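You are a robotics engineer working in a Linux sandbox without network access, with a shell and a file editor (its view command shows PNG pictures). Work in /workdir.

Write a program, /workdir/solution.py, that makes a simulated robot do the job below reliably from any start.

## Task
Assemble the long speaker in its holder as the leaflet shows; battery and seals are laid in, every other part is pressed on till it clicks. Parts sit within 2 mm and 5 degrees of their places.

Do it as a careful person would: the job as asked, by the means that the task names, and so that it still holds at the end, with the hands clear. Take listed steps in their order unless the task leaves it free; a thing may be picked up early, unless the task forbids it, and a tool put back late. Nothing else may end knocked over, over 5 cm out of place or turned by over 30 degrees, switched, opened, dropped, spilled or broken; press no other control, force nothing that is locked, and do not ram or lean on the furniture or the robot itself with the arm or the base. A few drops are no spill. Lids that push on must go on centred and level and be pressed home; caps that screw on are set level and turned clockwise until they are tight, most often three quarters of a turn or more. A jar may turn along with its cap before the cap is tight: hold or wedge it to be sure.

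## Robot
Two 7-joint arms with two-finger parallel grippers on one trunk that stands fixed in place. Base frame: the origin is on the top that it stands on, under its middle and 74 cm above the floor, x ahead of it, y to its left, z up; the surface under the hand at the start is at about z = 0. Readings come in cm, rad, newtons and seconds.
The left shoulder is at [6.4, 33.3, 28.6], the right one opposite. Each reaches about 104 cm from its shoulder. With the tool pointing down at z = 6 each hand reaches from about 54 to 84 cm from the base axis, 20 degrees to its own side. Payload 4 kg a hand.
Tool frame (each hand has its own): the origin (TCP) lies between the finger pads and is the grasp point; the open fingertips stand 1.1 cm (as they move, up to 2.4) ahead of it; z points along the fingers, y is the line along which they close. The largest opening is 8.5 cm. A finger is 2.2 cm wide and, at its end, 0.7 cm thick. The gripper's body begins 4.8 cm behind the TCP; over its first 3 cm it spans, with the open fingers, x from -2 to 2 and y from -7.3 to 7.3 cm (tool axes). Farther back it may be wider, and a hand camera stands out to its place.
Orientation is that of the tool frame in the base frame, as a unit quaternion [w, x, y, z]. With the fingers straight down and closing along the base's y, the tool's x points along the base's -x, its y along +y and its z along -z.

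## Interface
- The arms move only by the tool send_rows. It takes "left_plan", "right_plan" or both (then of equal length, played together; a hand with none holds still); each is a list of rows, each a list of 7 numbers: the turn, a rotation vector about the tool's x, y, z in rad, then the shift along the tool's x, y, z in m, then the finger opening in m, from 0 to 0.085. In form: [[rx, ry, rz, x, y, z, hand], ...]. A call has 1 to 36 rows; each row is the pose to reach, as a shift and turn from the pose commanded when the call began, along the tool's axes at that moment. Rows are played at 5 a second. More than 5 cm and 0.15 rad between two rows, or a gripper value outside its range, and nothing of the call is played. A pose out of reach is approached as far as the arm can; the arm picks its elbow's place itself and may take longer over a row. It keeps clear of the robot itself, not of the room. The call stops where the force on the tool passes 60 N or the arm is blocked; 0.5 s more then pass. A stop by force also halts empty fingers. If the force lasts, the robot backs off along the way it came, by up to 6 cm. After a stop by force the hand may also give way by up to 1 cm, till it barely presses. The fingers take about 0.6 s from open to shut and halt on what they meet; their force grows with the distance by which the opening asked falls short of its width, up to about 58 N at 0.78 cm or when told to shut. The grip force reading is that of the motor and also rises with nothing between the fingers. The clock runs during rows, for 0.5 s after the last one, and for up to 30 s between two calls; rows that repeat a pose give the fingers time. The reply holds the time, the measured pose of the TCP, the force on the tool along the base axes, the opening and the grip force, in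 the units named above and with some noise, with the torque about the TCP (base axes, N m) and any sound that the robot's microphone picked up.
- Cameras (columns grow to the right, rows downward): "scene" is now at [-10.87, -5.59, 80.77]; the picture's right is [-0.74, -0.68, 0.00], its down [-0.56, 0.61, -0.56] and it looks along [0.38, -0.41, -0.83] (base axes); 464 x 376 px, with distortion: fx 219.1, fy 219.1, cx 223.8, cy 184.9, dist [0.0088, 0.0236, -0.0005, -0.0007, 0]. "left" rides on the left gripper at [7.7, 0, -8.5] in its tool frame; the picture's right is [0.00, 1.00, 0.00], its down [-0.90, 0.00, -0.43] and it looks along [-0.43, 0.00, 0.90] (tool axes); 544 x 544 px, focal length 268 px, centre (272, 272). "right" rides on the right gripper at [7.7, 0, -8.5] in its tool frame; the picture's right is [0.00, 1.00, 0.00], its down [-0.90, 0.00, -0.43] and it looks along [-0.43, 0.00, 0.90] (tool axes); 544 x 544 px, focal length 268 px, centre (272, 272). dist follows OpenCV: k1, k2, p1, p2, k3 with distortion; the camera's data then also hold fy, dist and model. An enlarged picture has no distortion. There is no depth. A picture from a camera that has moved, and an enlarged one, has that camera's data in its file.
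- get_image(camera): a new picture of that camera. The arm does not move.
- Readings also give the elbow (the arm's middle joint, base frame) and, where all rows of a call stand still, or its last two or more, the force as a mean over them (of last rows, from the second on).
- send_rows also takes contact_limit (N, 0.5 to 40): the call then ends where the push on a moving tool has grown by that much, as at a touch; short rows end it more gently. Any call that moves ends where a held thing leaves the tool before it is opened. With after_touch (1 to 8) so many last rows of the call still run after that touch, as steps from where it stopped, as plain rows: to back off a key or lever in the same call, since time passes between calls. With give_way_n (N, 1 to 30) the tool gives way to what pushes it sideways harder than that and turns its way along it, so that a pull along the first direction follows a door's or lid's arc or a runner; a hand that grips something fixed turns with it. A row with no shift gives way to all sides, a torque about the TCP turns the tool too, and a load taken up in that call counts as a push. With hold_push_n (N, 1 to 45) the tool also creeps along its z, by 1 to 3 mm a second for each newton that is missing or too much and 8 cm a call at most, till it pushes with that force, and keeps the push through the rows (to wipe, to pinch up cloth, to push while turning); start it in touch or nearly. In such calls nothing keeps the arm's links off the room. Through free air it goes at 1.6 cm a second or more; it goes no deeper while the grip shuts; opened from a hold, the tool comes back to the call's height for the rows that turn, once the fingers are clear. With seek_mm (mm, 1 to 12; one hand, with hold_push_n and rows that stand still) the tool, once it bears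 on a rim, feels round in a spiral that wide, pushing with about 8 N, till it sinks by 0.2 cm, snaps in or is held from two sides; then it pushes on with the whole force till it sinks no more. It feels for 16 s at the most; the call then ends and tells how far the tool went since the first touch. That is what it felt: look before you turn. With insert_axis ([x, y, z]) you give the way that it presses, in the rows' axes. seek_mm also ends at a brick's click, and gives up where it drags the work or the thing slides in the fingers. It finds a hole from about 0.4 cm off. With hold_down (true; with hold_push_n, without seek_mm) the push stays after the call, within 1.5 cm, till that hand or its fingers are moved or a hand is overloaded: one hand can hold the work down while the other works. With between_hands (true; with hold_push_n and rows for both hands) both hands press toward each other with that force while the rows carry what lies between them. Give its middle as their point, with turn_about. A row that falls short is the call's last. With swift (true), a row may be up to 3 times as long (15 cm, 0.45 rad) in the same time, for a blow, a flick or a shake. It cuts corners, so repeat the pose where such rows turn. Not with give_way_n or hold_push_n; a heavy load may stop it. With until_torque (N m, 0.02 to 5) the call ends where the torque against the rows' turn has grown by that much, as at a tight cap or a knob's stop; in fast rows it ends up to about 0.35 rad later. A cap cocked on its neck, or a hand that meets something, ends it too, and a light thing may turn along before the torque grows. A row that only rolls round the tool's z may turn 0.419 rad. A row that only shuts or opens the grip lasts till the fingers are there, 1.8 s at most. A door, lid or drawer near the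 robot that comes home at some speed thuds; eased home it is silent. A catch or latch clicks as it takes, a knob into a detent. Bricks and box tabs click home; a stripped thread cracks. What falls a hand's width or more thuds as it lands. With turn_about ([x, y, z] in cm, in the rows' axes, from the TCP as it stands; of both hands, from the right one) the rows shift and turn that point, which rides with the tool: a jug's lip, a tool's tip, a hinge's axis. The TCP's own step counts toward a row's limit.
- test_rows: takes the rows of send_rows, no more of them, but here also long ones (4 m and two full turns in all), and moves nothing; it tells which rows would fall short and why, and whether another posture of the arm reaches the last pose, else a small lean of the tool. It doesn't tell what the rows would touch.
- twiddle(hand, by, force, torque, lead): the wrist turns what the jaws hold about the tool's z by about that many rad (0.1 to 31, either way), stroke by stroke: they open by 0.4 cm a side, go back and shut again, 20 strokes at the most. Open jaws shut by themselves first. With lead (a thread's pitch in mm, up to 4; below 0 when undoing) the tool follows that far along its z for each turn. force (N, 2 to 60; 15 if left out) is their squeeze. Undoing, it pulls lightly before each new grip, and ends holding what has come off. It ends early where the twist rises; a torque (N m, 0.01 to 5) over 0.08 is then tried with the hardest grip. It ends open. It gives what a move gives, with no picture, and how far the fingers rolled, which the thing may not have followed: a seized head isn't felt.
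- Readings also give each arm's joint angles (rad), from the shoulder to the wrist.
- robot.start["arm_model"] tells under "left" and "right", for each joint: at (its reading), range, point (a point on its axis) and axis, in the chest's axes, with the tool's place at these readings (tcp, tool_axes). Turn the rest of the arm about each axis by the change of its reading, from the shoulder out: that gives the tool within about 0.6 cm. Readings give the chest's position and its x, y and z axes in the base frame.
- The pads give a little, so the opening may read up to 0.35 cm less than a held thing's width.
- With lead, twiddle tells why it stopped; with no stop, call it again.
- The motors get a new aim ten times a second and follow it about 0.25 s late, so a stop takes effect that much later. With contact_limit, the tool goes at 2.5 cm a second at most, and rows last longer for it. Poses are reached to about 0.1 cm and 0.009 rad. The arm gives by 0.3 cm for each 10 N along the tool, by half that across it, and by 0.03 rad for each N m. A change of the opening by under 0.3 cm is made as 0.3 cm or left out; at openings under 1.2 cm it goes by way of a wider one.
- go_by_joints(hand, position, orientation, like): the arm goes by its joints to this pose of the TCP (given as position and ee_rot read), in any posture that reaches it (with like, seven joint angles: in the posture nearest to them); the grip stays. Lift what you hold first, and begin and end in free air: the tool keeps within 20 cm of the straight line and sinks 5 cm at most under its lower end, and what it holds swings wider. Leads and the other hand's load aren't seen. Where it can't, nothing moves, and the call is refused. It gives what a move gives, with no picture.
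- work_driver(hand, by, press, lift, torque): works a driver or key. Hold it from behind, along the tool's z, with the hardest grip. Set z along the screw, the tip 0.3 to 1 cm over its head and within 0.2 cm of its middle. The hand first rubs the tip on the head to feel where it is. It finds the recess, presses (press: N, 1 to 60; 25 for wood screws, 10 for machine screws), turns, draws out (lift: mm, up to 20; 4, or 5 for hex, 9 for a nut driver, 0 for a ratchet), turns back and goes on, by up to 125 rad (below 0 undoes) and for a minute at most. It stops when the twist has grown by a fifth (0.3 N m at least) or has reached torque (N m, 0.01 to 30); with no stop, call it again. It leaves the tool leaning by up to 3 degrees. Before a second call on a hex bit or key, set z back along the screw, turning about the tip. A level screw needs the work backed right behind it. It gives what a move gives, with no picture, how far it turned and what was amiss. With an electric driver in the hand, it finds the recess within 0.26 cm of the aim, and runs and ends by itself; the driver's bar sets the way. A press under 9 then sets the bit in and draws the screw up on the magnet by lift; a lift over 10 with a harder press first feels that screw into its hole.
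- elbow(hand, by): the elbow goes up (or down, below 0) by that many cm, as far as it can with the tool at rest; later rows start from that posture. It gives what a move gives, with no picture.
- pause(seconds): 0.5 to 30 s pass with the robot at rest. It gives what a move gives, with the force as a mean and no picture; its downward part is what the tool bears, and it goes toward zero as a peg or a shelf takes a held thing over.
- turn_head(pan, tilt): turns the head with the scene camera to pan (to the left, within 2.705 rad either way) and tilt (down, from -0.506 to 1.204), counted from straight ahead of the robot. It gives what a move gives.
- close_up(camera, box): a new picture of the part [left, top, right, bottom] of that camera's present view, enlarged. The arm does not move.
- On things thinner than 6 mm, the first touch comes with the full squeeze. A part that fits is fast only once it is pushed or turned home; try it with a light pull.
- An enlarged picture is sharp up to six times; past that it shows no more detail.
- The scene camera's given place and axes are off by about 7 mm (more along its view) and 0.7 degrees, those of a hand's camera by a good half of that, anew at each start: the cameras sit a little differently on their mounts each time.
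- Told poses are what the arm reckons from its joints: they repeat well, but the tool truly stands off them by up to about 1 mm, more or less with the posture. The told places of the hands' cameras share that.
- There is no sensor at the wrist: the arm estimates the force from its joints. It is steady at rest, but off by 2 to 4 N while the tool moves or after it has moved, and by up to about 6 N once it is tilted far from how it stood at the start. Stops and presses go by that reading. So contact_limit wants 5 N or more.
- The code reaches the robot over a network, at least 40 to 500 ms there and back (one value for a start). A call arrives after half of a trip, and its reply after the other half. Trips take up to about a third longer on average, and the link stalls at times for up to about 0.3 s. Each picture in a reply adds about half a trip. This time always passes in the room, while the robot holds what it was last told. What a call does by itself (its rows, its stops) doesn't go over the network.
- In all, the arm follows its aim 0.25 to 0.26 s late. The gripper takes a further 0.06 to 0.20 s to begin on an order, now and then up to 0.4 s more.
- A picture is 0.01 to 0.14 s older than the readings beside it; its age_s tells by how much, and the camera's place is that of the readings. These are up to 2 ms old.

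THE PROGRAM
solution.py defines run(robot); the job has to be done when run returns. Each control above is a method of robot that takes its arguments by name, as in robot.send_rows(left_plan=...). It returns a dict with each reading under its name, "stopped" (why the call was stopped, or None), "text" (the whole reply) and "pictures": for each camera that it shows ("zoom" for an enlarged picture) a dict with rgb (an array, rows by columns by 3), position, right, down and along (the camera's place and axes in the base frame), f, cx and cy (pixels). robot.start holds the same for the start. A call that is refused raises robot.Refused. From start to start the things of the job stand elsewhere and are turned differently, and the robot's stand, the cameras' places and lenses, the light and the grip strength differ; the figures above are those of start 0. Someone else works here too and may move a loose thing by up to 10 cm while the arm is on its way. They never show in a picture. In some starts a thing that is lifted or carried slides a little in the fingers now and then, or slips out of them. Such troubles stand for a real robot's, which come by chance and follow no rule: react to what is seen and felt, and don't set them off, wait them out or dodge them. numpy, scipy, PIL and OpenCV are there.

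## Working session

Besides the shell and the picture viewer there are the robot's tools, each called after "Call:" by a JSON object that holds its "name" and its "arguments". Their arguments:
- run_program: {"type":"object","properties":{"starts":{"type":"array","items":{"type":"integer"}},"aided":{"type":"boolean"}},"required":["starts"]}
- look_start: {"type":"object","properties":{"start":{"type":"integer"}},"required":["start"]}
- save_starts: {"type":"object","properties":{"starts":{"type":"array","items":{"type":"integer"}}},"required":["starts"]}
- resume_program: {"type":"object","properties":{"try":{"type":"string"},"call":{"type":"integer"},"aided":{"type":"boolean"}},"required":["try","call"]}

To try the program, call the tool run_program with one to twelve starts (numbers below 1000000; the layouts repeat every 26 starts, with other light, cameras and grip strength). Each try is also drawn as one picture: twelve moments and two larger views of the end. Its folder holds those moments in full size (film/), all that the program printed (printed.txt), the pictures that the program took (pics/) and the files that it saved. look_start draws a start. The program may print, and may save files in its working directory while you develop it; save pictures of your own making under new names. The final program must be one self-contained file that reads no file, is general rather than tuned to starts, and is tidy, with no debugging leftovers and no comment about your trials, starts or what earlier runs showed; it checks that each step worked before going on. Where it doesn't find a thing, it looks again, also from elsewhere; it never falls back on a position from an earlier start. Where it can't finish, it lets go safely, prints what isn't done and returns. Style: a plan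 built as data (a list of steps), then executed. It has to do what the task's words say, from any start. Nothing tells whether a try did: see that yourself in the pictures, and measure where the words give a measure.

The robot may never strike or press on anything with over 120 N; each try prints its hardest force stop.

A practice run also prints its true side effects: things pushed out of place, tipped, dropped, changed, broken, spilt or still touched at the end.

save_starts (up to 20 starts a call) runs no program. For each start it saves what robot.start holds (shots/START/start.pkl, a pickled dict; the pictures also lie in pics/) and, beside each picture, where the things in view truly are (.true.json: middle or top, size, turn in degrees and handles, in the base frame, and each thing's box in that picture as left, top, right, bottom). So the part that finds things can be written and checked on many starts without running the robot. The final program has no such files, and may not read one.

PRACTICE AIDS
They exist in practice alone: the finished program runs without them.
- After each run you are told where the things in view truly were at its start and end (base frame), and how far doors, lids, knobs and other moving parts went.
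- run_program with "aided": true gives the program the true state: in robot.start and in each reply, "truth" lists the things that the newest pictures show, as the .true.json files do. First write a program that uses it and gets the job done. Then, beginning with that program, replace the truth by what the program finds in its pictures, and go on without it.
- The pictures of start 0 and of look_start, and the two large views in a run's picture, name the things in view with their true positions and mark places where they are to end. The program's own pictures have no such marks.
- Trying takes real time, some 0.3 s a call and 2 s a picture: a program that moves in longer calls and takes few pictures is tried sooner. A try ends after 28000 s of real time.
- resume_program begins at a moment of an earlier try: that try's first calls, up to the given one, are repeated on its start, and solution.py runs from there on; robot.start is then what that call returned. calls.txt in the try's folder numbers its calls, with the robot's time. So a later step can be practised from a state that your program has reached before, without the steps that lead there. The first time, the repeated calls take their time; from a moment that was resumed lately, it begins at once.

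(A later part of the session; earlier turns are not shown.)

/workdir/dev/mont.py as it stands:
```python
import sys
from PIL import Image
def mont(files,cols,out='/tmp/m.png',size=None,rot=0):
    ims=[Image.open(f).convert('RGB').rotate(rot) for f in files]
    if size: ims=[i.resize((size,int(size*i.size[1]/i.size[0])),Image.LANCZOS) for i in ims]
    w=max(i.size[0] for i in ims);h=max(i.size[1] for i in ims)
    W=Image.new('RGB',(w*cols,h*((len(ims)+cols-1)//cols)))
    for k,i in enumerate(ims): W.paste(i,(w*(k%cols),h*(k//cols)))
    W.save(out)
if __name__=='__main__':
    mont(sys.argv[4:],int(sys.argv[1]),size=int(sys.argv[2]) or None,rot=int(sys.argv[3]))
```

```bash
cd /workdir && sed -n 341,700p src/h_job.py
```

```text
                ways += [Way(CLEARING_COST + picking[hold], other, scene.pick_strain(hold, other, frames)[1], hold, spot)
                         for hold in list(picking)[:2] if (spot := scene.spot_for(other, hold)) is not None]
        return ways

    def choose(self, step):
        """The handiest way to get on with a part for the step, if there is one; a part that has fallen comes first."""
        ways, parts = [], self.scene.parts(step.kind)
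        for part in [part for part in parts if part.view] or parts:
            ways += tilt_of(part.frame) < UPRIGHT and self.ways_to_seat(step, part) or self.ways_to_right(part)
            ways += self.ways_to_clear(part)
        return min(ways, key=lambda way: way.cost, default=None)

    # -- handling parts

    def inspect(self, way):
        """Brings the hand over the part and looks at it; tells whether it lies as the hold needs it to."""
        scene, part, kind, self.hold = self.scene, way.part, way.part.kind, way.hold
        opening = min(way.hold.grip.width + 2.5, WIDE_OPEN)
        hand = self.bring(way.hold.side, max(opening, 5.0) if part.view else opening, shifted(way.frame @ way.hold.tool, HOVER * UP))
        if HOLDER.box.outside(carry(inverse(scene.shell), part.middle)) < 2:
            scene.align(hand.look_at(HOLDER, scene.shell, 0))
        if part.on_holder:
            found = Fit(part.frame, 1.0)
        else:
            view = hand.look_at(kind.shape, way.frame, 1.0, scene.things(part))
            found = identify(view, kind, part.middle, (part.view, way.frame)) if part.view else locate(view, kind, way.frame)
        if found.match < (0.33 if part.view and not part.doubtful else 0.4):
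            scene.decoys += [part.frame] if part.doubtful else []
            scene.loose.remove(part)
            raise Trouble("it is no longer where it was")
        part.frame = twin_like(kind, found.frame, way.frame) if part.view else on_table(found.frame)
        part.frame, part.doubtful = min(ways_up(kind, part.frame), key=lambda frame: tilt_of(frame) > np.pi - 0.5), False
        return (angle_between(part.frame, way.frame) < 0.2 and (way.spot is not None or tilt_of(part.frame) < UPRIGHT)
                and scene.pick_strain(way.hold, part, [part.frame], 0.08)[0] < np.inf)

    def take(self, part, hold):
        """Closes the fingers on the part that the hand is over."""
        hand, grip, tool = self.hand, hold.grip, part.frame @ hold.tool
        hand.opening = grip.opening
        depth = carry(part.frame, part.kind.shape.skin)[:, 2].max() - bottom(tool, gripper_balls(grip.opening))
        hand.go(shifted(tool, (depth + 0.5) * UP), contact_limit=15)
        if hand.follow([tool, tool], 0.4, contact_limit=10) and hand.pose[2, 3] > tool[2, 3] + 0.2:
            raise Trouble("the fingers meet something")
        hand.set_opening(grip.width - grip.squeeze)
        while not grip.seats and hand.width < hand.opening + 0.12 and hand.opening > max(grip.width - 1.5, 0.2):
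            hand.set_opening(hand.opening - 0.4)
        hand.part, hand.held, self.picked_from = part, inverse(hand.pose) @ part.frame, part.frame
        part.view, part.on_holder = None, False
        hand.feel_part()

    def sight_held(self, leeway):
        """Finds how the part really lies in the hand, and tells whether it has slid; a small one then has to be laid down."""
        hand, part, shape = self.hand, self.hand.part, self.hand.part.kind.shape
        view, pads = hand.look_at(shape, part.frame, 0.6), hand.pose @ pose((0, 0, tip_ahead(hand.width) - 0.3))
        steady = fit([view], shape, part.frame, leeway, pads)
        moved = find([view], shape, part.frame, (0.25, leeway[1] + 0.025, 0.25, 0.01, 0.08, 0.02), pads)
        slid = moved.match > steady.match + 0.1 and view.apart(shape, steady.frame, moved.frame) > 0.12
        part.frame = moved.frame if slid else steady.frame
        hand.held = inverse(hand.pose) @ part.frame
        if (moved.match < 0.58 or shape.radius < 3 or self.hold.grip.slide) if slid else steady.match < 0.28:
            raise Trouble("it has slid in the fingers")
        if slid:
            self.hold = replace(self.hold, tool=inverse(hand.held))
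        return slid

    def lay_down(self, spot):
        """Puts the held part on the table; how it lies is not known unless it was set down upright."""
        hand, part = self.hand, self.hand.part
        goal = spot @ inverse(hand.held)
        self.travel(hand, shifted(goal, 2.5 * UP))
        if not hand.follow([shifted(goal, 0.9 * UP)], 0.6, contact_limit=10):
            hand.follow([shifted(goal, -0.5 * UP)], 0.15, contact_limit=6)
        part.lost = tilt_of(spot) > 3 * UPRIGHT or abs(hand.pose[2, 3] - goal[2, 3]) > 0.3
        hand.part, part.frame = None, on_table(part.frame)
        hand.set_opening(hand.width + 1.0)
        hand.rise(HOVER)

    def way_to_drag(self, part):
        """A shift after which the part is easier to take, with a hand and a tool pose whose fingertips can draw it there."""
        scene, chance = self.scene, np.random.default_rng(len(self.failed_holds))
        slides = sorted(scene.slides(part), key=lambda slide: slide[1] + 0.4 * np.linalg.norm(slide[0]) + chance.random())
        holds = sorted(holds_of(part.kind, tips(0, 0, -0.1, ALONG)), key=self.bother)
        for shift, _ in slides[:8]:
            things = [(shape, shifted(frame, -share * shift)) for shape, frame in scene.things(part) for share in (0, 0.5, 1)]
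            things.append((part.kind.shape, shifted(part.frame, -0.4 * UP)))
            for hold, summit in product(holds, summits(part.kind, part.frame)):
                frames = [flat_pose(*summit, yaw_of(scene.shell) + k * np.pi / 2) for k in range(4)]
                cost, frame = best_twin(hold, frames, 0, things, 0.03)
                if cost < np.inf:
                    return shift, hold.side, frame @ hold.tool
        raise Trouble("no hand can get at it where it lies")

    def drag(self, part):
        """Sets the fingertips on top of the part and draws it to where there is more room to take it."""
        self.hold, self.pressed_in_vain = None, False
        shift, side, tool = self.way_to_drag(part)
        hand = self.bring(side, 0.0, shifted(tool, HOVER * UP))
        hand.go(shifted(tool, 1.2 * UP), stride=1, contact_limit=10)
        hand.follow([shifted(tool, -0.6 * UP)], 0.15, contact_limit=6)
        hand.follow([shifted(hand.aim, hand.offset + shift + 0.2 * unit(shift))] * 2, 0.2, contact_limit=15)
        hand.follow([shifted(hand.pose, HOVER * UP)], 0.5)

    def fetch(self, step):
        """Takes a part for the step, upright and in a hold that can seat it; a poor grip is not tried twice running."""
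        for _ in range(10):
            if not self.scene.parts(step.kind):
                raise Trouble("it is not to be found")
            way = self.choose(step)
            if way is None or all(hold and hold.grip.cost > POOR_GRIP for hold in (way.hold, self.hold)):
                self.drag(way.part if way else self.scene.parts(step.kind)[-1])
                raise Trouble("it had to be drawn aside")
            if self.inspect(way):
                hand = self.hand
                self.take(way.part, way.hold)
                if way.spot is None:
                    self.sight_held((0.1, 0.025 + abs(hand.width - way.hold.grip.width), 0.025, 0.005, 0.005, 0.02))
                    hand.rise(1.5)
                    return way.part
                hand.rise(1.5)
                self.lay_down(way.spot)
                if way.part.lost:
                    self.scene.loose.remove(way.part)
                    self.search_round(way.spot[:3, 3], way.part.kind)
        raise Trouble("no hold suits it")

    def peeking(self, tool):
        """The tool pose moved aside so far that a long part in the hand leaves the shell's rim in view."""
        hand, scene, shape = self.hand, self.scene, self.hand.part.kind.shape
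        rim, balls = carry(scene.shell, SHELL.blocks[0].outline(0.5)[0] + 4.8 * UP), gripper_balls(round(hand.width, 1))
        places = [shifted(tool, scene.shell[:3, 0] * way) for way in (-3.5, 3.5) if shape.radius > 6]
        places = [there for there in places
                  if reaches(hand.side, there) and room_for(hand.side, there, balls, scene.things(hand.part)) > 0.5]
        return max([tool, *places], key=lambda there: in_sight(there, rim, [(shape, there @ hand.held)]).sum())

    def aim_at_seat(self, step):
        """Brings the held part over its seat; gives the tool pose that seats the part."""
        hand, scene, part = self.hand, self.scene, self.hand.part
        height = max(assembly(scene.done).high[2] - step.seat[2], 0) + 1.0
        for _ in range(3):
            cost, seat = scene.seat_strain(self.hold, step, part, hand.joints[6])
            if cost == np.inf:
                break
            seat = inverse(scene.shell) @ seat
            self.travel(hand, self.peeking(shifted(scene.shell @ seat, height * UP) @ inverse(hand.held)))
            if not self.sight_held((0.05, 0.03, 0.03, 0.01, 0.03, 0.02)):
                if not self.sight_shell(step, assembly(scene.done), part.frame):
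                    raise Trouble("the shell is not to be seen")
                return self.shell @ seat @ inverse(hand.held)
        raise Trouble("it cannot be seated as it is held")

    def hemmed_in(self):
        """Whether the held part has no room to move across the shell."""
        hand, across, ends = self.hand, self.scene.shell[:3, 1], []
        start = shifted(hand.pose, 0.06 * UP)
        for side in (*BOTH, 0):
            hand.play([shifted(start, 0.18 * side * across)] * 3, loaded=True)
            ends.append((hand.pose[:3, 3] + GIVE * hand.force) @ across)
        return ends[0] - ends[1] < 0.18

    def lower(self, step, goal):
        """Lowers the held part to its seat, feeling for the way in where it catches."""
        hand, axes = self.hand, self.scene.shell[:3, :2]
        search, hop = Search(step.free_along), np.zeros(3)
        hand.go(at_height(goal, hand.pose[2, 3]), stride=1)
        hand.follow([shifted(goal, 2.2 * UP)], 0.8, contact_limit=8)
        rest = hand.force
        while True:
            hand.follow([shifted(goal, hop - 0.25 * UP)], 0.15, contact_limit=6)
            caught = hand.pose[2, 3] - goal[2, 3]
            if caught < step.entry or caught < step.entry + 0.18 and self.hemmed_in():
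                return
            while hand.pose[2, 3] - goal[2, 3] > max(caught - 0.15, step.entry - 0.08):
                missed = (hand.pose[:3, 3] - goal[:3, 3]) * (1, 1, 0)
                hand.aim = shifted(hand.aim, 0.6 * (missed - hop - GIVE * (hand.force - rest) * (1, 1, 0)))
                hop = axes @ search.next_after(missed @ axes)
                over, aside = (shifted(goal, place + (caught + 0.15) * UP) for place in (missed, hop))
                hand.play([over, over, aside, aside, *[shifted(aside, -0.45 * UP)] * 2], loaded=True)

    def let_go(self):
        """Frees the fingers; where the shell leaves them no room to open, they slide off the part's end."""
        hand, grip = self.hand, self.hold.grip
        hand.part = None
        for slide in (grip.slide, 0.8, 0.8):
            hand.set_opening(grip.width + grip.slack + 0.1 * (grip.slide > 0))
            if grip.slide:
                hand.follow([shifted(hand.pose, self.scene.shell[:3, 0] * slide)] * 2, 0.25)
                hand.set_opening(grip.width - 0.6)
            if hand.width < hand.opening + 0.3:
                break
        hand.follow([shifted(hand.pose, 4 * UP)], 0.5)

    def put_in(self, step):
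        """Takes a part to the step's seat and leaves it there."""
        part = self.fetch(step)
        goal = self.aim_at_seat(step)
        self.lower(step, goal)
        if step.clicks and not self.hold.grip.drop:
            self.hand.press(13, self.hand.pose[2, 3] - goal[2, 3] + 0.15)
        self.let_go()
        self.pressed_in_vain = False
        return part

    def wipe(self, step, tool):
        """Sweeps the shut fingertips round just over the collar, so that a ring that has caught on it drops."""
        hand, opening = self.hand, self.hand.opening
        path = wiping_path(pose((*carry(self.shell, step.seat)[:2], tool[2, 3] + 0.24), tool[:3, :3]), step.collar + 0.17)
        hand.opening = 0.0
        hand.go(shifted(path[0], UP), stride=0.8)
        hand.follow([*path, path[0], shifted(path[0], UP)], 0.3)
        hand.opening = opening

    def hover_to_press(self, step, part):
        """Brings a hand over the step's seat; gives the tool pose in which its fingertips are on the seated part."""
        scene = self.scene
        seats, things = twins(step.kind, scene.shell @ pose(step.seat)), scene.things(part)
        choices = self.ranked(step.kind, step.kind.presses, lambda hold: best_twin(hold, seats, hold.grip.width, things, 0.02))
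        if not choices:
            raise Trouble("no hand can press it")
        hold = next(iter(choices))
        tool = self.shell @ inverse(scene.shell) @ best_twin(hold, seats, hold.grip.width, things, 0.02)[1] @ hold.tool
        self.bring(hold.side, hold.grip.width, shifted(tool, HOVER * UP))
        return tool

    def press_home(self, step, part):
        """Presses the part with the fingertips: firmly where it has to click, else lightly."""
        tool, hand = self.hover_to_press(step, part), self.hand
        if step.collar:
            self.wipe(step, tool)
        hand.go(shifted(tool, 1.2 * UP), stride=1, contact_limit=10)
        hand.follow([shifted(tool, -0.3 * UP)], 0.15, contact_limit=6)
        hand.press(52 if step.clicks else 12, 0.8)
        hand.follow([shifted(hand.pose, UP)], 0.5)
        hand.rise(HOVER - 1)

    def sits(self, step, part):
        """Makes sure by sight that a part that is only laid in lies in its seat."""
        frame, aside, above = self.sight_seat(step)
        if frame is None:
            part.lost = True
            raise Trouble("it is not at its seat")
        part.frame = frame
        return aside < 0.2 and above < (0.22 if step.collar else 0.45)

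    def clicks(self):
        return sum(hand.clicks for hand in self.hands.values())

    def install(self, step, part, clicks):
        """Puts a part in, unless one already lies at the seat, and presses till it is home."""
        part = part or self.put_in(step)
        for _ in range(3):
            if not step.clicks or self.clicks() == clicks:
                self.press_home(step, part)
            if self.clicks() > clicks if step.clicks else self.sits(step, part):
                self.scene.loose.remove(part)
                self.scene.done += (step,)
                return
        self.pressed_in_vain = True
        raise Trouble("it does not click" if step.clicks else "it lies askew")

    def free_hand(self):
        """Backs the hand off, and lays down what it holds: at a free spot, or else where it came from."""
        hand = self.hand
        if not hand.part:
            hand.set_opening(max(hand.opening, hand.width + 0.3))
        hand.follow([shifted(hand.pose, np.clip(15 - hand.pose[2, 3], 0, HOVER) * UP)], 0.5, contact_limit=20)
        if hand.part:
            hold = replace(self.hold, tool=inverse(hand.held))
            spot = self.scene.spot_for(hand.part, hold, landing(hand.part.kind, hand.part.frame, hold)[0])
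            self.lay_down(self.picked_from if spot is None else spot)

    def left_in_seat(self, step):
        """The part that lies at the step's seat and only has to be pressed, if there is one."""
        self.shell = self.scene.shell
        for part in self.scene.parts(step.kind):
            if not self.pressed_in_vain and gap(pose(part.middle), self.shell @ pose(step.seat)) < 0.8:
                self.hover_to_press(step, part)
                frame, aside, above = self.sight_seat(step)
                if aside < 0.3 and above < step.entry + 0.3:
                    part.frame, part.lost = frame, False
                    return part
        return None

    def recover(self, step, clicks):
        """Empties the hand and looks again round the place of the trouble; gives a part that has got into its seat."""
        scene, place = self.scene, self.hand.pose[:3, 3]
        self.failed_holds.append(self.hold)
        if step.clicks and self.clicks() > clicks:
            self.hand.part = None
            self.free_hand()
            return min(scene.parts(step.kind), key=lambda part: gap(part.frame, scene.shell @ pose(step.seat)))
        self.free_hand()
        if part := self.left_in_seat(step):
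            return part
        for part in scene.parts(step.kind):
            part.lost |= part.view is not None or part.kind.domed or scene.over_shell(part.middle)
        scene.loose = [part for part in scene.loose if not part.lost]
        if not (scene.missing(step.kind) and self.before and self.search_holder(step.kind)):
            self.search_round(place, step.kind)
        return self.left_in_seat(step)

    def perform(self, step):
        self.failed_holds, self.pressed_in_vain, clicks = [], False, self.clicks()
        for attempt in range(ATTEMPTS):
            try:
                if not attempt:
                    self.note_holder()
                return self.install(step, self.recover(step, clicks) if attempt else None, clicks)
            except Exception as trouble:
                print(f"{step.name}: {trouble}")
        raise Trouble(f"the {step.name} could not be put in")


def run(robot):
    job = Job(robot)
    try:
        job.find_workplace()
        job.survey(KINDS)
        for step in PLAN:
            job.perform(step)
    except Exception as trouble:
        print(f"Stopped: {trouble}")
    try:
        job.free_hand()
        job.park(job.hand)
    except Exception as trouble:
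        print(f"While drawing back: {trouble}")
    undone = [step.name for step in PLAN[len(job.scene.done):]]
    print(f"Not done: {', '.join(undone)}." if undone else "The speaker is assembled.")
```

```bash
cd /workdir && cat dev/t34.py && cat dev/give.py && cat dev/dbg.py && cat dev/build.sh dev/sub.py
```

```text
from lab2 import *
from scipy.optimize import nnls
R=[dict(r,run=f) for f in glob.glob('/workdir/runs/056*/give.pkl') for r in load(f)]
G={}
for r in R: G.setdefault((r['run'],r['side'],r['n']),[]).append(r)
def jac(side,q):
    """axes and points of the seven joints"""
    A=np.eye(3); p=SHOULDER[side].copy(); out=[]
    for k,(ax,l) in enumerate(zip('zyzyzyz',(0,0,UPPER_ARM,0,FOREARM,0,WRIST_TO_TOOL))):
        out.append((A[:,'xyz'.index(ax)],p.copy())); A=A@turn(ax,q[k]); p=p+l*A[:,2]
    return out,p
X=[];Y=[];K=[]
for k,g in G.items():
    r0=g[0]; out=unit((r0['pose'][:3,3]-SHOULDER[k[1]])*(1,1,0)); B=np.array([out,np.cross(UP,out),UP])
    F=np.array([r['F'] for r in g[1:-1]]); D=np.array([r['pose'][:3,3]-r['goal'][:3,3] for r in g[1:-1]])
    A=np.c_[F@B.T,np.ones(len(F))]; C=np.linalg.lstsq(A,D@B.T,rcond=None)[0]
    print(k[1],'r %.0f lean %.0f'%(np.linalg.norm((r0['pose'][:3,3]-SHOULDER[k[1]])[:2]),np.degrees(r0['lean'])),'z',(B@r0['pose'][:3,2]).round(2),'Crr %.3f Crz %.3f Czr %.3f Czz %.3f Ctt %.3f Ctz %.3f'%(C[0,0],C[2,0],C[0,2],C[2,2],C[1,1],C[2,1]),'F3',(B@F[2]).round(),'F5',(B@F[4]).round())
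    js,tcp=jac(k[1],r0['joints']); tip=r0['pose'][:3,3]+2.4*r0['pose'][:3,2]
    Jt=np.array([np.cross(a,tip-p) for a,p in js]); Jp=np.array([np.cross(a,r0['pose'][:3,3]-p) for a,p in js])
    z=r0['pose'][:3,2]
    for f,d in zip(F-F.mean(0),D-D.mean(0)):
        X.append(np.c_[(Jp*(Jt@f)[:,None]).T/1e4,f,z*(z@f)]); Y.append(d)
X=np.vstack(X);Y=np.hstack(Y)
print('plain',Y.std(), 'old',(Y-X[:,7]*np.tile(GIVE,len(Y)//3)).std())
c,res=nnls(X,Y); print(c.round(4),(Y-X@c).std())
c,res=nnls(X[:,:7],Y); print(c.round(4),(Y-X[:,:7]@c).std())
for r in list(G.values())[0]: print((r['goal'][:3,3]-list(G.values())[0][0]['goal'][:3,3]).round(2),(r['pose'][:3,3]-r['goal'][:3,3]).round(2),r['F'])

# practice only: how the arm gives
def survey_then_press(job,kinds,fallen=None):
    _survey(job,kinds,fallen); scene=job.scene; things=scene.things(); rows=[]; rng=np.random.default_rng(1)
    spots=[s for s in scene.table_spots() if clearance(as_balls([s]),things)>2.9]
    spots.sort(key=lambda s:np.linalg.norm(s-scene.shell[:3,3]))
    for side in SHOULDER:
        n=0
        for s in spots[:120:4]:
            frames=[flat_pose(*s,k*np.pi/4) for k in range(8)]
            holds=[h for h in holds_of(CLIP,tips(0,0,0,ALONG)) if h.side==side]
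            ok=[(h,best_twin(h,frames,0,things,.5)) for h in holds]; ok=[o for o in ok if o[1][0]<2]
            if not ok: continue
            h,(c,f)=ok[0] if n%2==0 else ok[rng.integers(len(ok))]; tool=f@h.tool
            hand=job.bring(side,0.,shifted(tool,HOVER*UP)); hand.go(shifted(tool,1.2*UP),stride=1); hand.follow([shifted(tool,-.3*UP)],.15,contact_limit=6)
            start=hand.pose; out=unit((start[:3,3]-SHOULDER[side])*(1,1,0)); t=np.cross(UP,out)
            for lead in (.3*UP,-.2*UP,-.5*UP,-.8*UP,-.8*UP-.2*out,-.8*UP-.45*out,-.8*UP-.2*out+.25*t,-.8*UP-.2*out-.25*t,-1.2*UP-.45*out,-.5*UP-.2*out,.3*UP):
                hand.play([shifted(start,lead)]*2,loaded=True)
                rows.append(dict(side=side,n=n,goal=shifted(start,lead),pose=hand.pose,F=hand.force,joints=hand.joints,lean=h.lean))
            hand.rise(HOVER); n+=1; pickle.dump(rows,open('give.pkl','wb'))
            if n>=5: break
    raise Enough('done')
_survey=Job.survey; Job.survey=survey_then_press

import pickle, time, os, sys, traceback
from PIL import Image
np.set_printoptions(precision=3,suppress=True,linewidth=200)
class Enough(BaseException): pass
LIMIT=[5]; COUNT=[0]; LOG=[None]; NCALL=[0]; LAST=[{}]; T0=time.time(); JOB=[None]
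def log(*a):
    if LOG[0] is None: LOG[0]=open('log.txt','a',buffering=1)
    print(f'[{NCALL[0]}]',*a,file=LOG[0])
def kname(k): return k.name.replace(' ','_')
def shape_name(s):
    for k in KINDS:
        if k.shape is s: return kname(k)
    return {id(LEAFLET):'leaflet',id(SHELL_IN_HOLDER):'holder'}.get(id(s),'fingers' if isinstance(s,FingerEdges) else 'shell')
def keep(name,view,**kw):
    pickle.dump(dict(png=cv2.imencode('.png',view.rgb)[1],camera=view.camera,f=view.focal,c=view.centre+.5,tool=view.known[0][1] if view.known else None,
        width=-1 if not view.known else round(2*(view.known[0][0].blocks[0].y-.35),1),**kw),open(name+'.pkl','wb'))
def state(job):
    s=job.scene
    return dict(loose=[(kname(p.kind),p.frame) for p in s.loose if not p.lost],done=[x.name for x in s.done],shell=s.shell,bench=s.bench,leaf=[f for sh,f in s.furniture if sh is LEAFLET],
      hands={k:(h.mount_error,h.offset,h.opening) for k,h in job.hands.items()},working=job.hand.side if job.hand else None)
_find=find
def find(views,shape,frame,leeway,pivot=None,grain=.06):
    found=_find(views,shape,frame,leeway,pivot,grain); tag=sys._getframe(1).f_code.co_name
    if tag=='<listcomp>': tag=sys._getframe(2).f_code.co_name
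    if tag in('locate','refined','realigned'): return found
    COUNT[0]+=1; name=f"{COUNT[0]:03d}_{tag}_{shape_name(shape)}"; view=views[0]
    log('FIND',name,'match %.2f'%found.match,step_of(inverse(frame)@found.frame),'at',found.frame[:3,3].round(2),round(np.degrees(yaw_of(found.frame))))
    draw(view,shape,found.frame,name)
    keep(name,view,before=frame,frame=found.frame,leeway=leeway,pivot=pivot,state=state(JOB[0]),match=found.match)
    return found
_locate=locate
def locate(view,kind,frame):
    found=_locate(view,kind,frame); tag=sys._getframe(1).f_code.co_name
    if tag=='inspect' or tag=='take_stock' and found.match<.5:
        COUNT[0]+=1; name=f"{COUNT[0]:03d}_{tag}_{kname(kind)}"
        log('LOCATE',name,'match %.2f'%found.match,step_of(inverse(frame)@found.frame),'at',found.frame[:3,3].round(2),round(np.degrees(yaw_of(found.frame))))
        draw(view,kind.shape,found.frame,name); keep(name,view,before=frame,frame=found.frame,state=state(JOB[0]),match=found.match)
    return found
_identify=identify
def identify(view,kind,place,earlier=None,**k):
    t=time.time(); found=_identify(view,kind,place,earlier,**k); COUNT[0]+=1; name=f"{COUNT[0]:03d}_identify_{kname(kind)}"
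    log('IDENT',name,'match %.2f'%found.match,'at',carry(found.frame,kind.shape.middle).round(2),'up',found.frame[2,:3].round(2),'tilt',round(np.degrees(tilt_of(found.frame))),'%.0fs'%(time.time()-t))
    tr=[(t['centre'],t.get('yaw'),t.get('tilt')) for t in LAST[0].get('truth') or [] if TRUE[kind.name] in t['name']]
    if tr: log('      truth',tr)
    draw(view,kind.shape,found.frame,name); keep(name,view,place=place,frame=found.frame,state=state(JOB[0]),match=found.match,truth=tr,mask=None if view.mask is None else cv2.imencode('.png',np.uint8(255*view.mask))[1],diff=sys._getframe(2).f_code.co_name=='search_holder')
    return found
TRUE={'battery':'battery pack','clip':'clip','board':'board','module':'module','baffle':'baffle','seal':'seal','driver':'driver','bass disc':'disc','button':'button','knob':'knob','grille':'grille'}
_changes=changes
def changes(before,view):
    r=_changes(before,view); COUNT[0]+=1; name=f'{COUNT[0]:03d}_changes'; keep(name+'_ref',before); keep(name+'_now',view,state=state(JOB[0]))
    im=(255*(view.rgb/255.)**.7*(.6+.4*r[...,None])).astype(np.uint8); Image.fromarray(im).save(name+'.jpg',quality=85); log('CHANGES',name,int(r.sum())); return r
_recognise=recognise
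def recognise(view,kind,place):
    found=_recognise(view,kind,place); COUNT[0]+=1; name=f"{COUNT[0]:03d}_recognise_{kname(kind)}"
    log('RECOG',name,'match %.2f'%found.match,'at',found.frame[:3,3].round(2),round(np.degrees(yaw_of(found.frame))))
    draw(view,kind.shape,found.frame,name); keep(name,view,place=place,frame=found.frame,state=state(JOB[0]),match=found.match)
    return found
def draw(view,shape,frame,name):
    im=(255*(view.rgb/255.)**.7).astype(np.uint8)
    for u in view.edges(shape,frame)[1]: cv2.circle(im,(int(u[0]*16),int(u[1]*16)),10,(255,0,255),-1,cv2.LINE_AA,4)
    Image.fromarray(im).save(name+'.jpg',quality=85)
_fit=fit
def fit(views,shape,frame,leeway,pivot=None,*a,**k):
    found=_fit(views,shape,frame,leeway,pivot,*a,**k); tag=sys._getframe(1).f_code.co_name
    if tag in('sight_held','<lambda>'): log('FIT ',tag,'match %.2f'%found.match,step_of(inverse(frame)@found.frame))
    return found
_sightings=sightings
def sightings(view,shape,turns,spots):
    r=_sightings(view,shape,turns,spots); r and r[0].match>.25 and log('  seen' if len(spots)>5 else '    zoom',shape_name(shape),' '.join('%.2f@%.1f,%.1f,%.1f'%(f.match,*f.frame[:3,3]) for f in r[:4])); return r
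_round=Hand.look_round
def look_round(self):
    v=_round(self); COUNT[0]+=1; name=f'{COUNT[0]:03d}_round'; keep(name,v,state=state(JOB[0])); Image.fromarray(v.rgb).save(name+'.jpg',quality=85); log('ROUND',name,self.side,self.pose[:3,3].round()); return v
Hand.look_round=look_round
_read=Hand.read
def read(self,reply):
    _read(self,reply); f=sys._getframe(1); names=[]
    while f and len(names)<5:
        if f.f_code.co_name not in('play','g','<listcomp>'): names.append(f.f_code.co_name)
        f=f.f_back
    who=[n for n in names if n not in('follow','go','set_opening','rise','wrapped')]
    log('  ',self.side[0],names[0],who[0] if who else '',self.pose[:3,3].round(2),'F',self.force.round(0),'w',self.width,'g',reply[self.side+'_grip_force'],'t',reply['clock'],'j3 %.2f'%self.joints[2],reply.get('heard') or '',(self.stopped or '').replace('the force on the tool changed by as much as was asked','TOUCH').split('; the commanded')[0][:110])
Hand.read=read
def wrap(name,show):
    f=getattr(Job,name)
    def wrapped(self,*a,**k):
        log(name.upper(),show(self,*a,**k))
        try: return f(self,*a,**k)
        except Trouble as e:
            if name in('install','recover'): log('TROUBLE',e)
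            if name=='install' and ('to be found' in str(e) or 'no hand can' in str(e) or 'drawn aside' in str(e) or 'no longer' in str(e)):
                LAST[0]['n']=LAST[0].get('n',0)+1
                if LAST[0]['n']>LIMIT[0]: raise Enough('lost')
            raise
        except Exception:
            if name in('install','recover'): log('BUG',traceback.format_exc()[-1500:]); print('BUG',traceback.format_exc()[-300:])
            raise
    setattr(Job,name,wrapped)
def save(job,step):
    if len(job.scene.done)>=UNTIL: raise Enough('enough')
    LAST[0]['n']=0; pickle.dump(state(job),open(f'state_{NCALL[0]}.pkl','wb')); return step.name+f' real {time.time()-T0:.0f}'
wrap('perform',save); wrap('install',lambda j,s,p,c:s.name+(' IN SEAT' if p else '')); wrap('recover',lambda j,s,c:'')
def show_way(j,w):
    h=w.hold; g=h.grip; t=w.frame@h.tool
    return f'{kname(w.part.kind)} {w.part.middle.round(1)} tilt {np.degrees(tilt_of(w.frame)):.0f} {h.side} lean {np.degrees(h.lean):.0f} w {g.width:.1f} low {g.low:.2f} gcost {g.cost:.1f} cost {w.cost:.1f} close {t[:3,1].round(2)}'+('' if w.spot is None else f' -> spot {w.spot[:3,3].round(1)} tilt {np.degrees(tilt_of(w.spot)):.0f}')
wrap('inspect',show_way); wrap('drag',lambda j,p:'')
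wrap('lay_down',lambda j,s:f'{s[:3,3].round(1)} tilt {np.degrees(np.arccos(min(1,s[2,2]))):.0f}'); wrap('lower',lambda j,s,g:g[:3,3].round(2))
_choose=Job.choose
def choose(j,s):
    t=time.time()
    try: return _choose(j,s)
    finally: log('choose took %.1f'%(time.time()-t))
Job.choose=choose
DROPS={}; CURRENT=[None]
_travel=Job.travel
def travel(j,hand,goal):
    todo=DROPS.get((CURRENT[0] or PLAN[len(j.scene.done)]).name) if hand.part and sys._getframe(1).f_code.co_name=='aim_at_seat' else None
    if not todo: return _travel(j,hand,goal)
    where,height,tip=todo.pop(0)
    if where=='here': hand.rise(height)
    else:
        _travel(j,hand,goal); hand.go(shifted(hand.pose,j.scene.shell[:3,:3]@np.array([*where,height])),stride=1)
    if tip: hand.go(hand.pose@pose(axes=turn('y',tip)))
    log('DROP',where,height,hand.part.frame[:3,3].round(1)); w=hand.opening; part=hand.part; hand.part=None
    hand.set_opening(hand.width+1.5); hand.part=part; hand.set_opening(w); raise Trouble('test drop')
Job.travel=travel
_seat=Job.sight_seat
def sight_seat(j,s): r=_seat(j,s); log('SEAT aside %.2f above %.2f'%r[1:]); return r
Job.sight_seat=sight_seat
_init=Job.__init__
def init(self,robot): _init(self,robot); JOB[0]=self
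Job.__init__=init
class Counted:
    def __init__(s,r): s.r=r; s.start=r.start; s.Refused=r.Refused
    def __getattr__(s,k):
        f=getattr(s.r,k)
        def g(**kw):
            NCALL[0]+=1
            try: r=f(**kw)
            except s.Refused as e: log('REFUSED',k,str(e)[:200],np.round(kw.get('position',0),1),np.round(kw.get('like',0),2)); raise
            if k=='close_up': LAST[0]['truth']=r.get('truth')
            if k=='close_up' and r.get('heard'): log('   heard',r['heard'])
            return r
        return g
BYNAME={**{k.name:k for k in KINDS},**{kname(k):k for k in KINDS}}
def load_state(job,d):
    s=job.scene; s.loose=[Part(BYNAME[k],f) for k,f in d["loose"] if k in BYNAME]; s.done=tuple(PLAN[:d['done']] if isinstance(d['done'],int) else [x for x in PLAN if x.name in d['done']]); s.shell=d['shell']; s.bench=d['bench']
    s.furniture+=[(SURROUNDINGS,s.bench)]+[(LEAFLET,f) for f in d['leaf']]; job.hand=job.hands[d['working']]
    for k,v in d['hands'].items(): h=job.hands[k]; h.mount_error,h.offset,h.opening=v
    job.spots=s.table_spots(); job.unseen=np.ones(len(job.spots))
RESUME=None; FALLEN=None; UNTIL=99; SETUP=None
_run=run
def run(robot):
    if callable(SETUP): SETUP(robot)
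    if RESUME:
        d=pickle.load(open(RESUME,'rb')); d=d.get('state',d)
        NCALL[0]=FALLEN or int(RESUME.split('_')[-1][:-4]); Job.find_workplace=lambda job: load_state(job,d)
        _p=Job.perform; Job.perform=lambda job,step: None if step in job.scene.done else _p(job,step)
        if FALLEN:
            _put=Job.put_in
            def put_in(job,step):
                Job.put_in=_put; h=job.hand; h.opening=h.width
                p=min(job.scene.parts(step.kind),key=lambda p:gap(p.frame,h.pose)); p.lost=True; p.frame=h.pose; raise Trouble('resumed after a fall')
            Job.put_in=put_in
    try: _run(Counted(robot))
    except Enough as e: print(e)
    except Exception: print(traceback.format_exc()[-900:])
    print('real',round(time.time()-T0),'calls',NCALL[0])
#!/bin/bash
# build.sh [extra dev files]: concatenates src + extras into solution.py
cd /workdir; cat src/*.py "$@" > solution.py; python -m py_compile solution.py && wc -l solution.py
def sub(f,a,b):
    f='/workdir/'+f; s=open(f).read(); assert s.count(a)==1,(f,s.count(a),a); open(f,'w').write(s.replace(a,b))
def between(f,a,b,new):
    """replace from a (incl.) up to b (excl.)"""
    f='/workdir/'+f; s=open(f).read(); assert s.count(a)==1,(f,s.count(a),a); i=s.index(a); j=s.index(b,i+1) if b else len(s); open(f,'w').write(s[:i]+new+s[j:])
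```

```bash
cd /workdir && cat dev/lab2.py dev/ev.py dev/drop.py dev/lg.sh dev/r.py
```

```text
import sys,pickle,glob,json,os,time
sys.path.insert(0,'/workdir/dev')
for _f in sorted(glob.glob('/workdir/src/*.py')): exec(compile(open(_f).read(),_f,'exec'))
from PIL import Image
from mont import mont
np.set_printoptions(precision=3,suppress=True,linewidth=200)
def kname(k): return k.name.replace(' ','_')
BYNAME={**{k.name:k for k in KINDS},**{kname(k):k for k in KINDS}}
def load(f): return pickle.load(open(f,'rb'))
def overlay(v,objs,name,gamma=.7,scale=1):
    im=(255*(v.rgb/255.)**gamma).astype(np.uint8); im=cv2.resize(im,None,fx=scale,fy=scale,interpolation=cv2.INTER_CUBIC)
    for sh,T in objs:
        for u in (v.edges(sh,T)[1]+.5)*scale-.5: cv2.circle(im,(int(u[0]*16),int(u[1]*16)),12,(255,0,255),-1,cv2.LINE_AA,4)
    Image.fromarray(im).save(name); return name
def kept(f):
    d=load(f); rgb=d['rgb'] if 'rgb' in d else cv2.imdecode(d['png'],1)
    v=View(dict(rgb=rgb,f=d['f'],cx=d['c'][0],cy=d['c'][1]),d['camera'],[(gripper_shape(round(d.get('width',8.5),1)),d['tool'])] if d.get('tool') is not None else []); v.d=d; return v
def scene_of(d):
    s=Scene(); s.loose=[Part(BYNAME[k],f) for k,f in d["loose"] if k in BYNAME]; s.done=tuple(PLAN[:d['done']] if isinstance(d['done'],int) else [x for x in PLAN if x.name in d['done']]); s.shell=d['shell']; s.bench=d['bench']
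    if s.bench is not None: s.furniture+=[(SURROUNDINGS,s.bench)]+[(LEAFLET,f) for f in d['leaf']]
    return s
def ray(v,u): return v.camera[:3,:3]@np.r_[(np.array(u)-v.centre)/v.focal,1]
def ground(v,u,z=0): r=ray(v,u); return v.eye+r*(z-v.eye[2])/r[2]
def tri(*vu):
    A=0;b=0
    for v,u in vu: r=unit(ray(v,u)); M=np.eye(3)-np.outer(r,r); A=A+M; b=b+M@v.eye
    return np.linalg.solve(A,b)
# compact event list of runs
import re,sys
for run in sys.argv[1:]:
    print('==',run.split('/')[-1]); L=open(run+'/log.txt').read().split('\n'); out=[]; diff=0
    for i,l in enumerate(L):
        n=l.split(']')[0][1:]
        if ' DROP ' in l: out.append('\n %s DROP'%n)
        elif 'PERFORM' in l: out.append('\n%s: '%l.split('PERFORM')[1].split('real')[0].strip())
        elif 'CHANGES' in l: diff=2; out.append('D'+l.split()[2][:3])
        elif 'ROUND' in l: diff=0; out.append('R')
        elif 'IDENT' in l:
            m=re.search(r'IDENT (\d+)\S+ match ([\d.]+) at \[(.*?)\].*tilt (\d+)',l); p=[float(x) for x in m[3].split()]
            tr=eval(L[i+1].split('truth')[1]) if 'truth' in L[i+1] else []
            e=min([(sum((a-b)**2 for a,b in zip(p,t[0]))**.5,t[2]) for t in tr],default=(9,0))
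            if diff or e[0]<1.5 or float(m[2])>.4: out.append('%s%s(m%s e%.1f t%s/%s)'%('d' if diff else 'i',m[1],m[2][1:],e[0],m[4],e[1]))
            diff=max(diff-1,0)
        elif 'TROUBLE' in l: out.append('!'+{'it is not between the fingers':'lost'}.get(l.split('TROUBLE ')[1],l.split('TROUBLE ')[1][:22]))
        elif 'LAY_DOWN' in l: out.append('lay')
        elif 'DRAG' in l: out.append('DRAG')
        elif 'IN SEAT' in l: out.append('inseat')
        elif 'BUG' in l: out.append('BUG')
    s=' '.join(out); print('\n'.join(x for x in s.replace('\n ',' ').split('\n') if '!' in x))

# practice only: random drops over the holder and the shell
SETS=[(PLAN[:5],[],5),(PLAN[5:],['battery','battery clip','module'],13)]
SKIP=[]
def SETUP(robot):
    global UNTIL
    for n in range(99):
        try: os.mkdir(f'/workdir/dev/tick/{n}'); break
        except FileExistsError: pass
    rng=np.random.default_rng(int(time.time()*1000)%10**9+n); steps,skip,until=SETS[n%len(SETS)]; LIMIT[0]=2
    if len(steps)>5: steps=[steps[k] for k in sorted(rng.choice(len(steps),5,replace=False))]
    for s in steps:
        a=rng.uniform(0,2*np.pi); r=0 if rng.random()<.25 else rng.uniform(.3,3.5)
        DROPS[s.name]=[((round(r*np.cos(a)*1.3,1),round(r*np.sin(a)*.8,1)),0.05,0)]
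    SKIP.extend(skip); LAST[0]['until']=steps[-1]; log('SET',n,DROPS); print('SET',n,{k:tuple(map(float,v[0][0])) for k,v in DROPS.items()})
_perform=Job.perform
def perform(job,step):
    CURRENT[0]=step
    if step.name in SKIP:
        job.scene.loose=job.scene.loose; return
    _perform(job,step)
    if step is LAST[0]['until']: raise Enough('all drops recovered')
Job.perform=perform
Scene.missing=lambda self,kind: sum(s.kind is kind and s not in self.done for s in PLAN)>len(self.parts(kind))
#!/bin/bash
# lg.sh run [from] [to]: the log without plain moves
grep -v "^\[[0-9]*\]    [lr] \(swing_to\|follow swing\|follow glide\|follow wipe\|lift_elbow\).*j3 [-0-9.]*  $" /workdir/runs/$1*/log.txt | awk -v a=${2:-0} -v b=${3:-99999} -F'[][]' '$2>=a && $2<=b' | sed 's/stopped in row [0-9]* ([a-z]* hand): //; s/  */ /g' | cut -c1-${W:-160}
RESUME='/workdir/runs/037_start32/030_sight_shell_shell.pkl'; FALLEN=66; UNTIL=2
```

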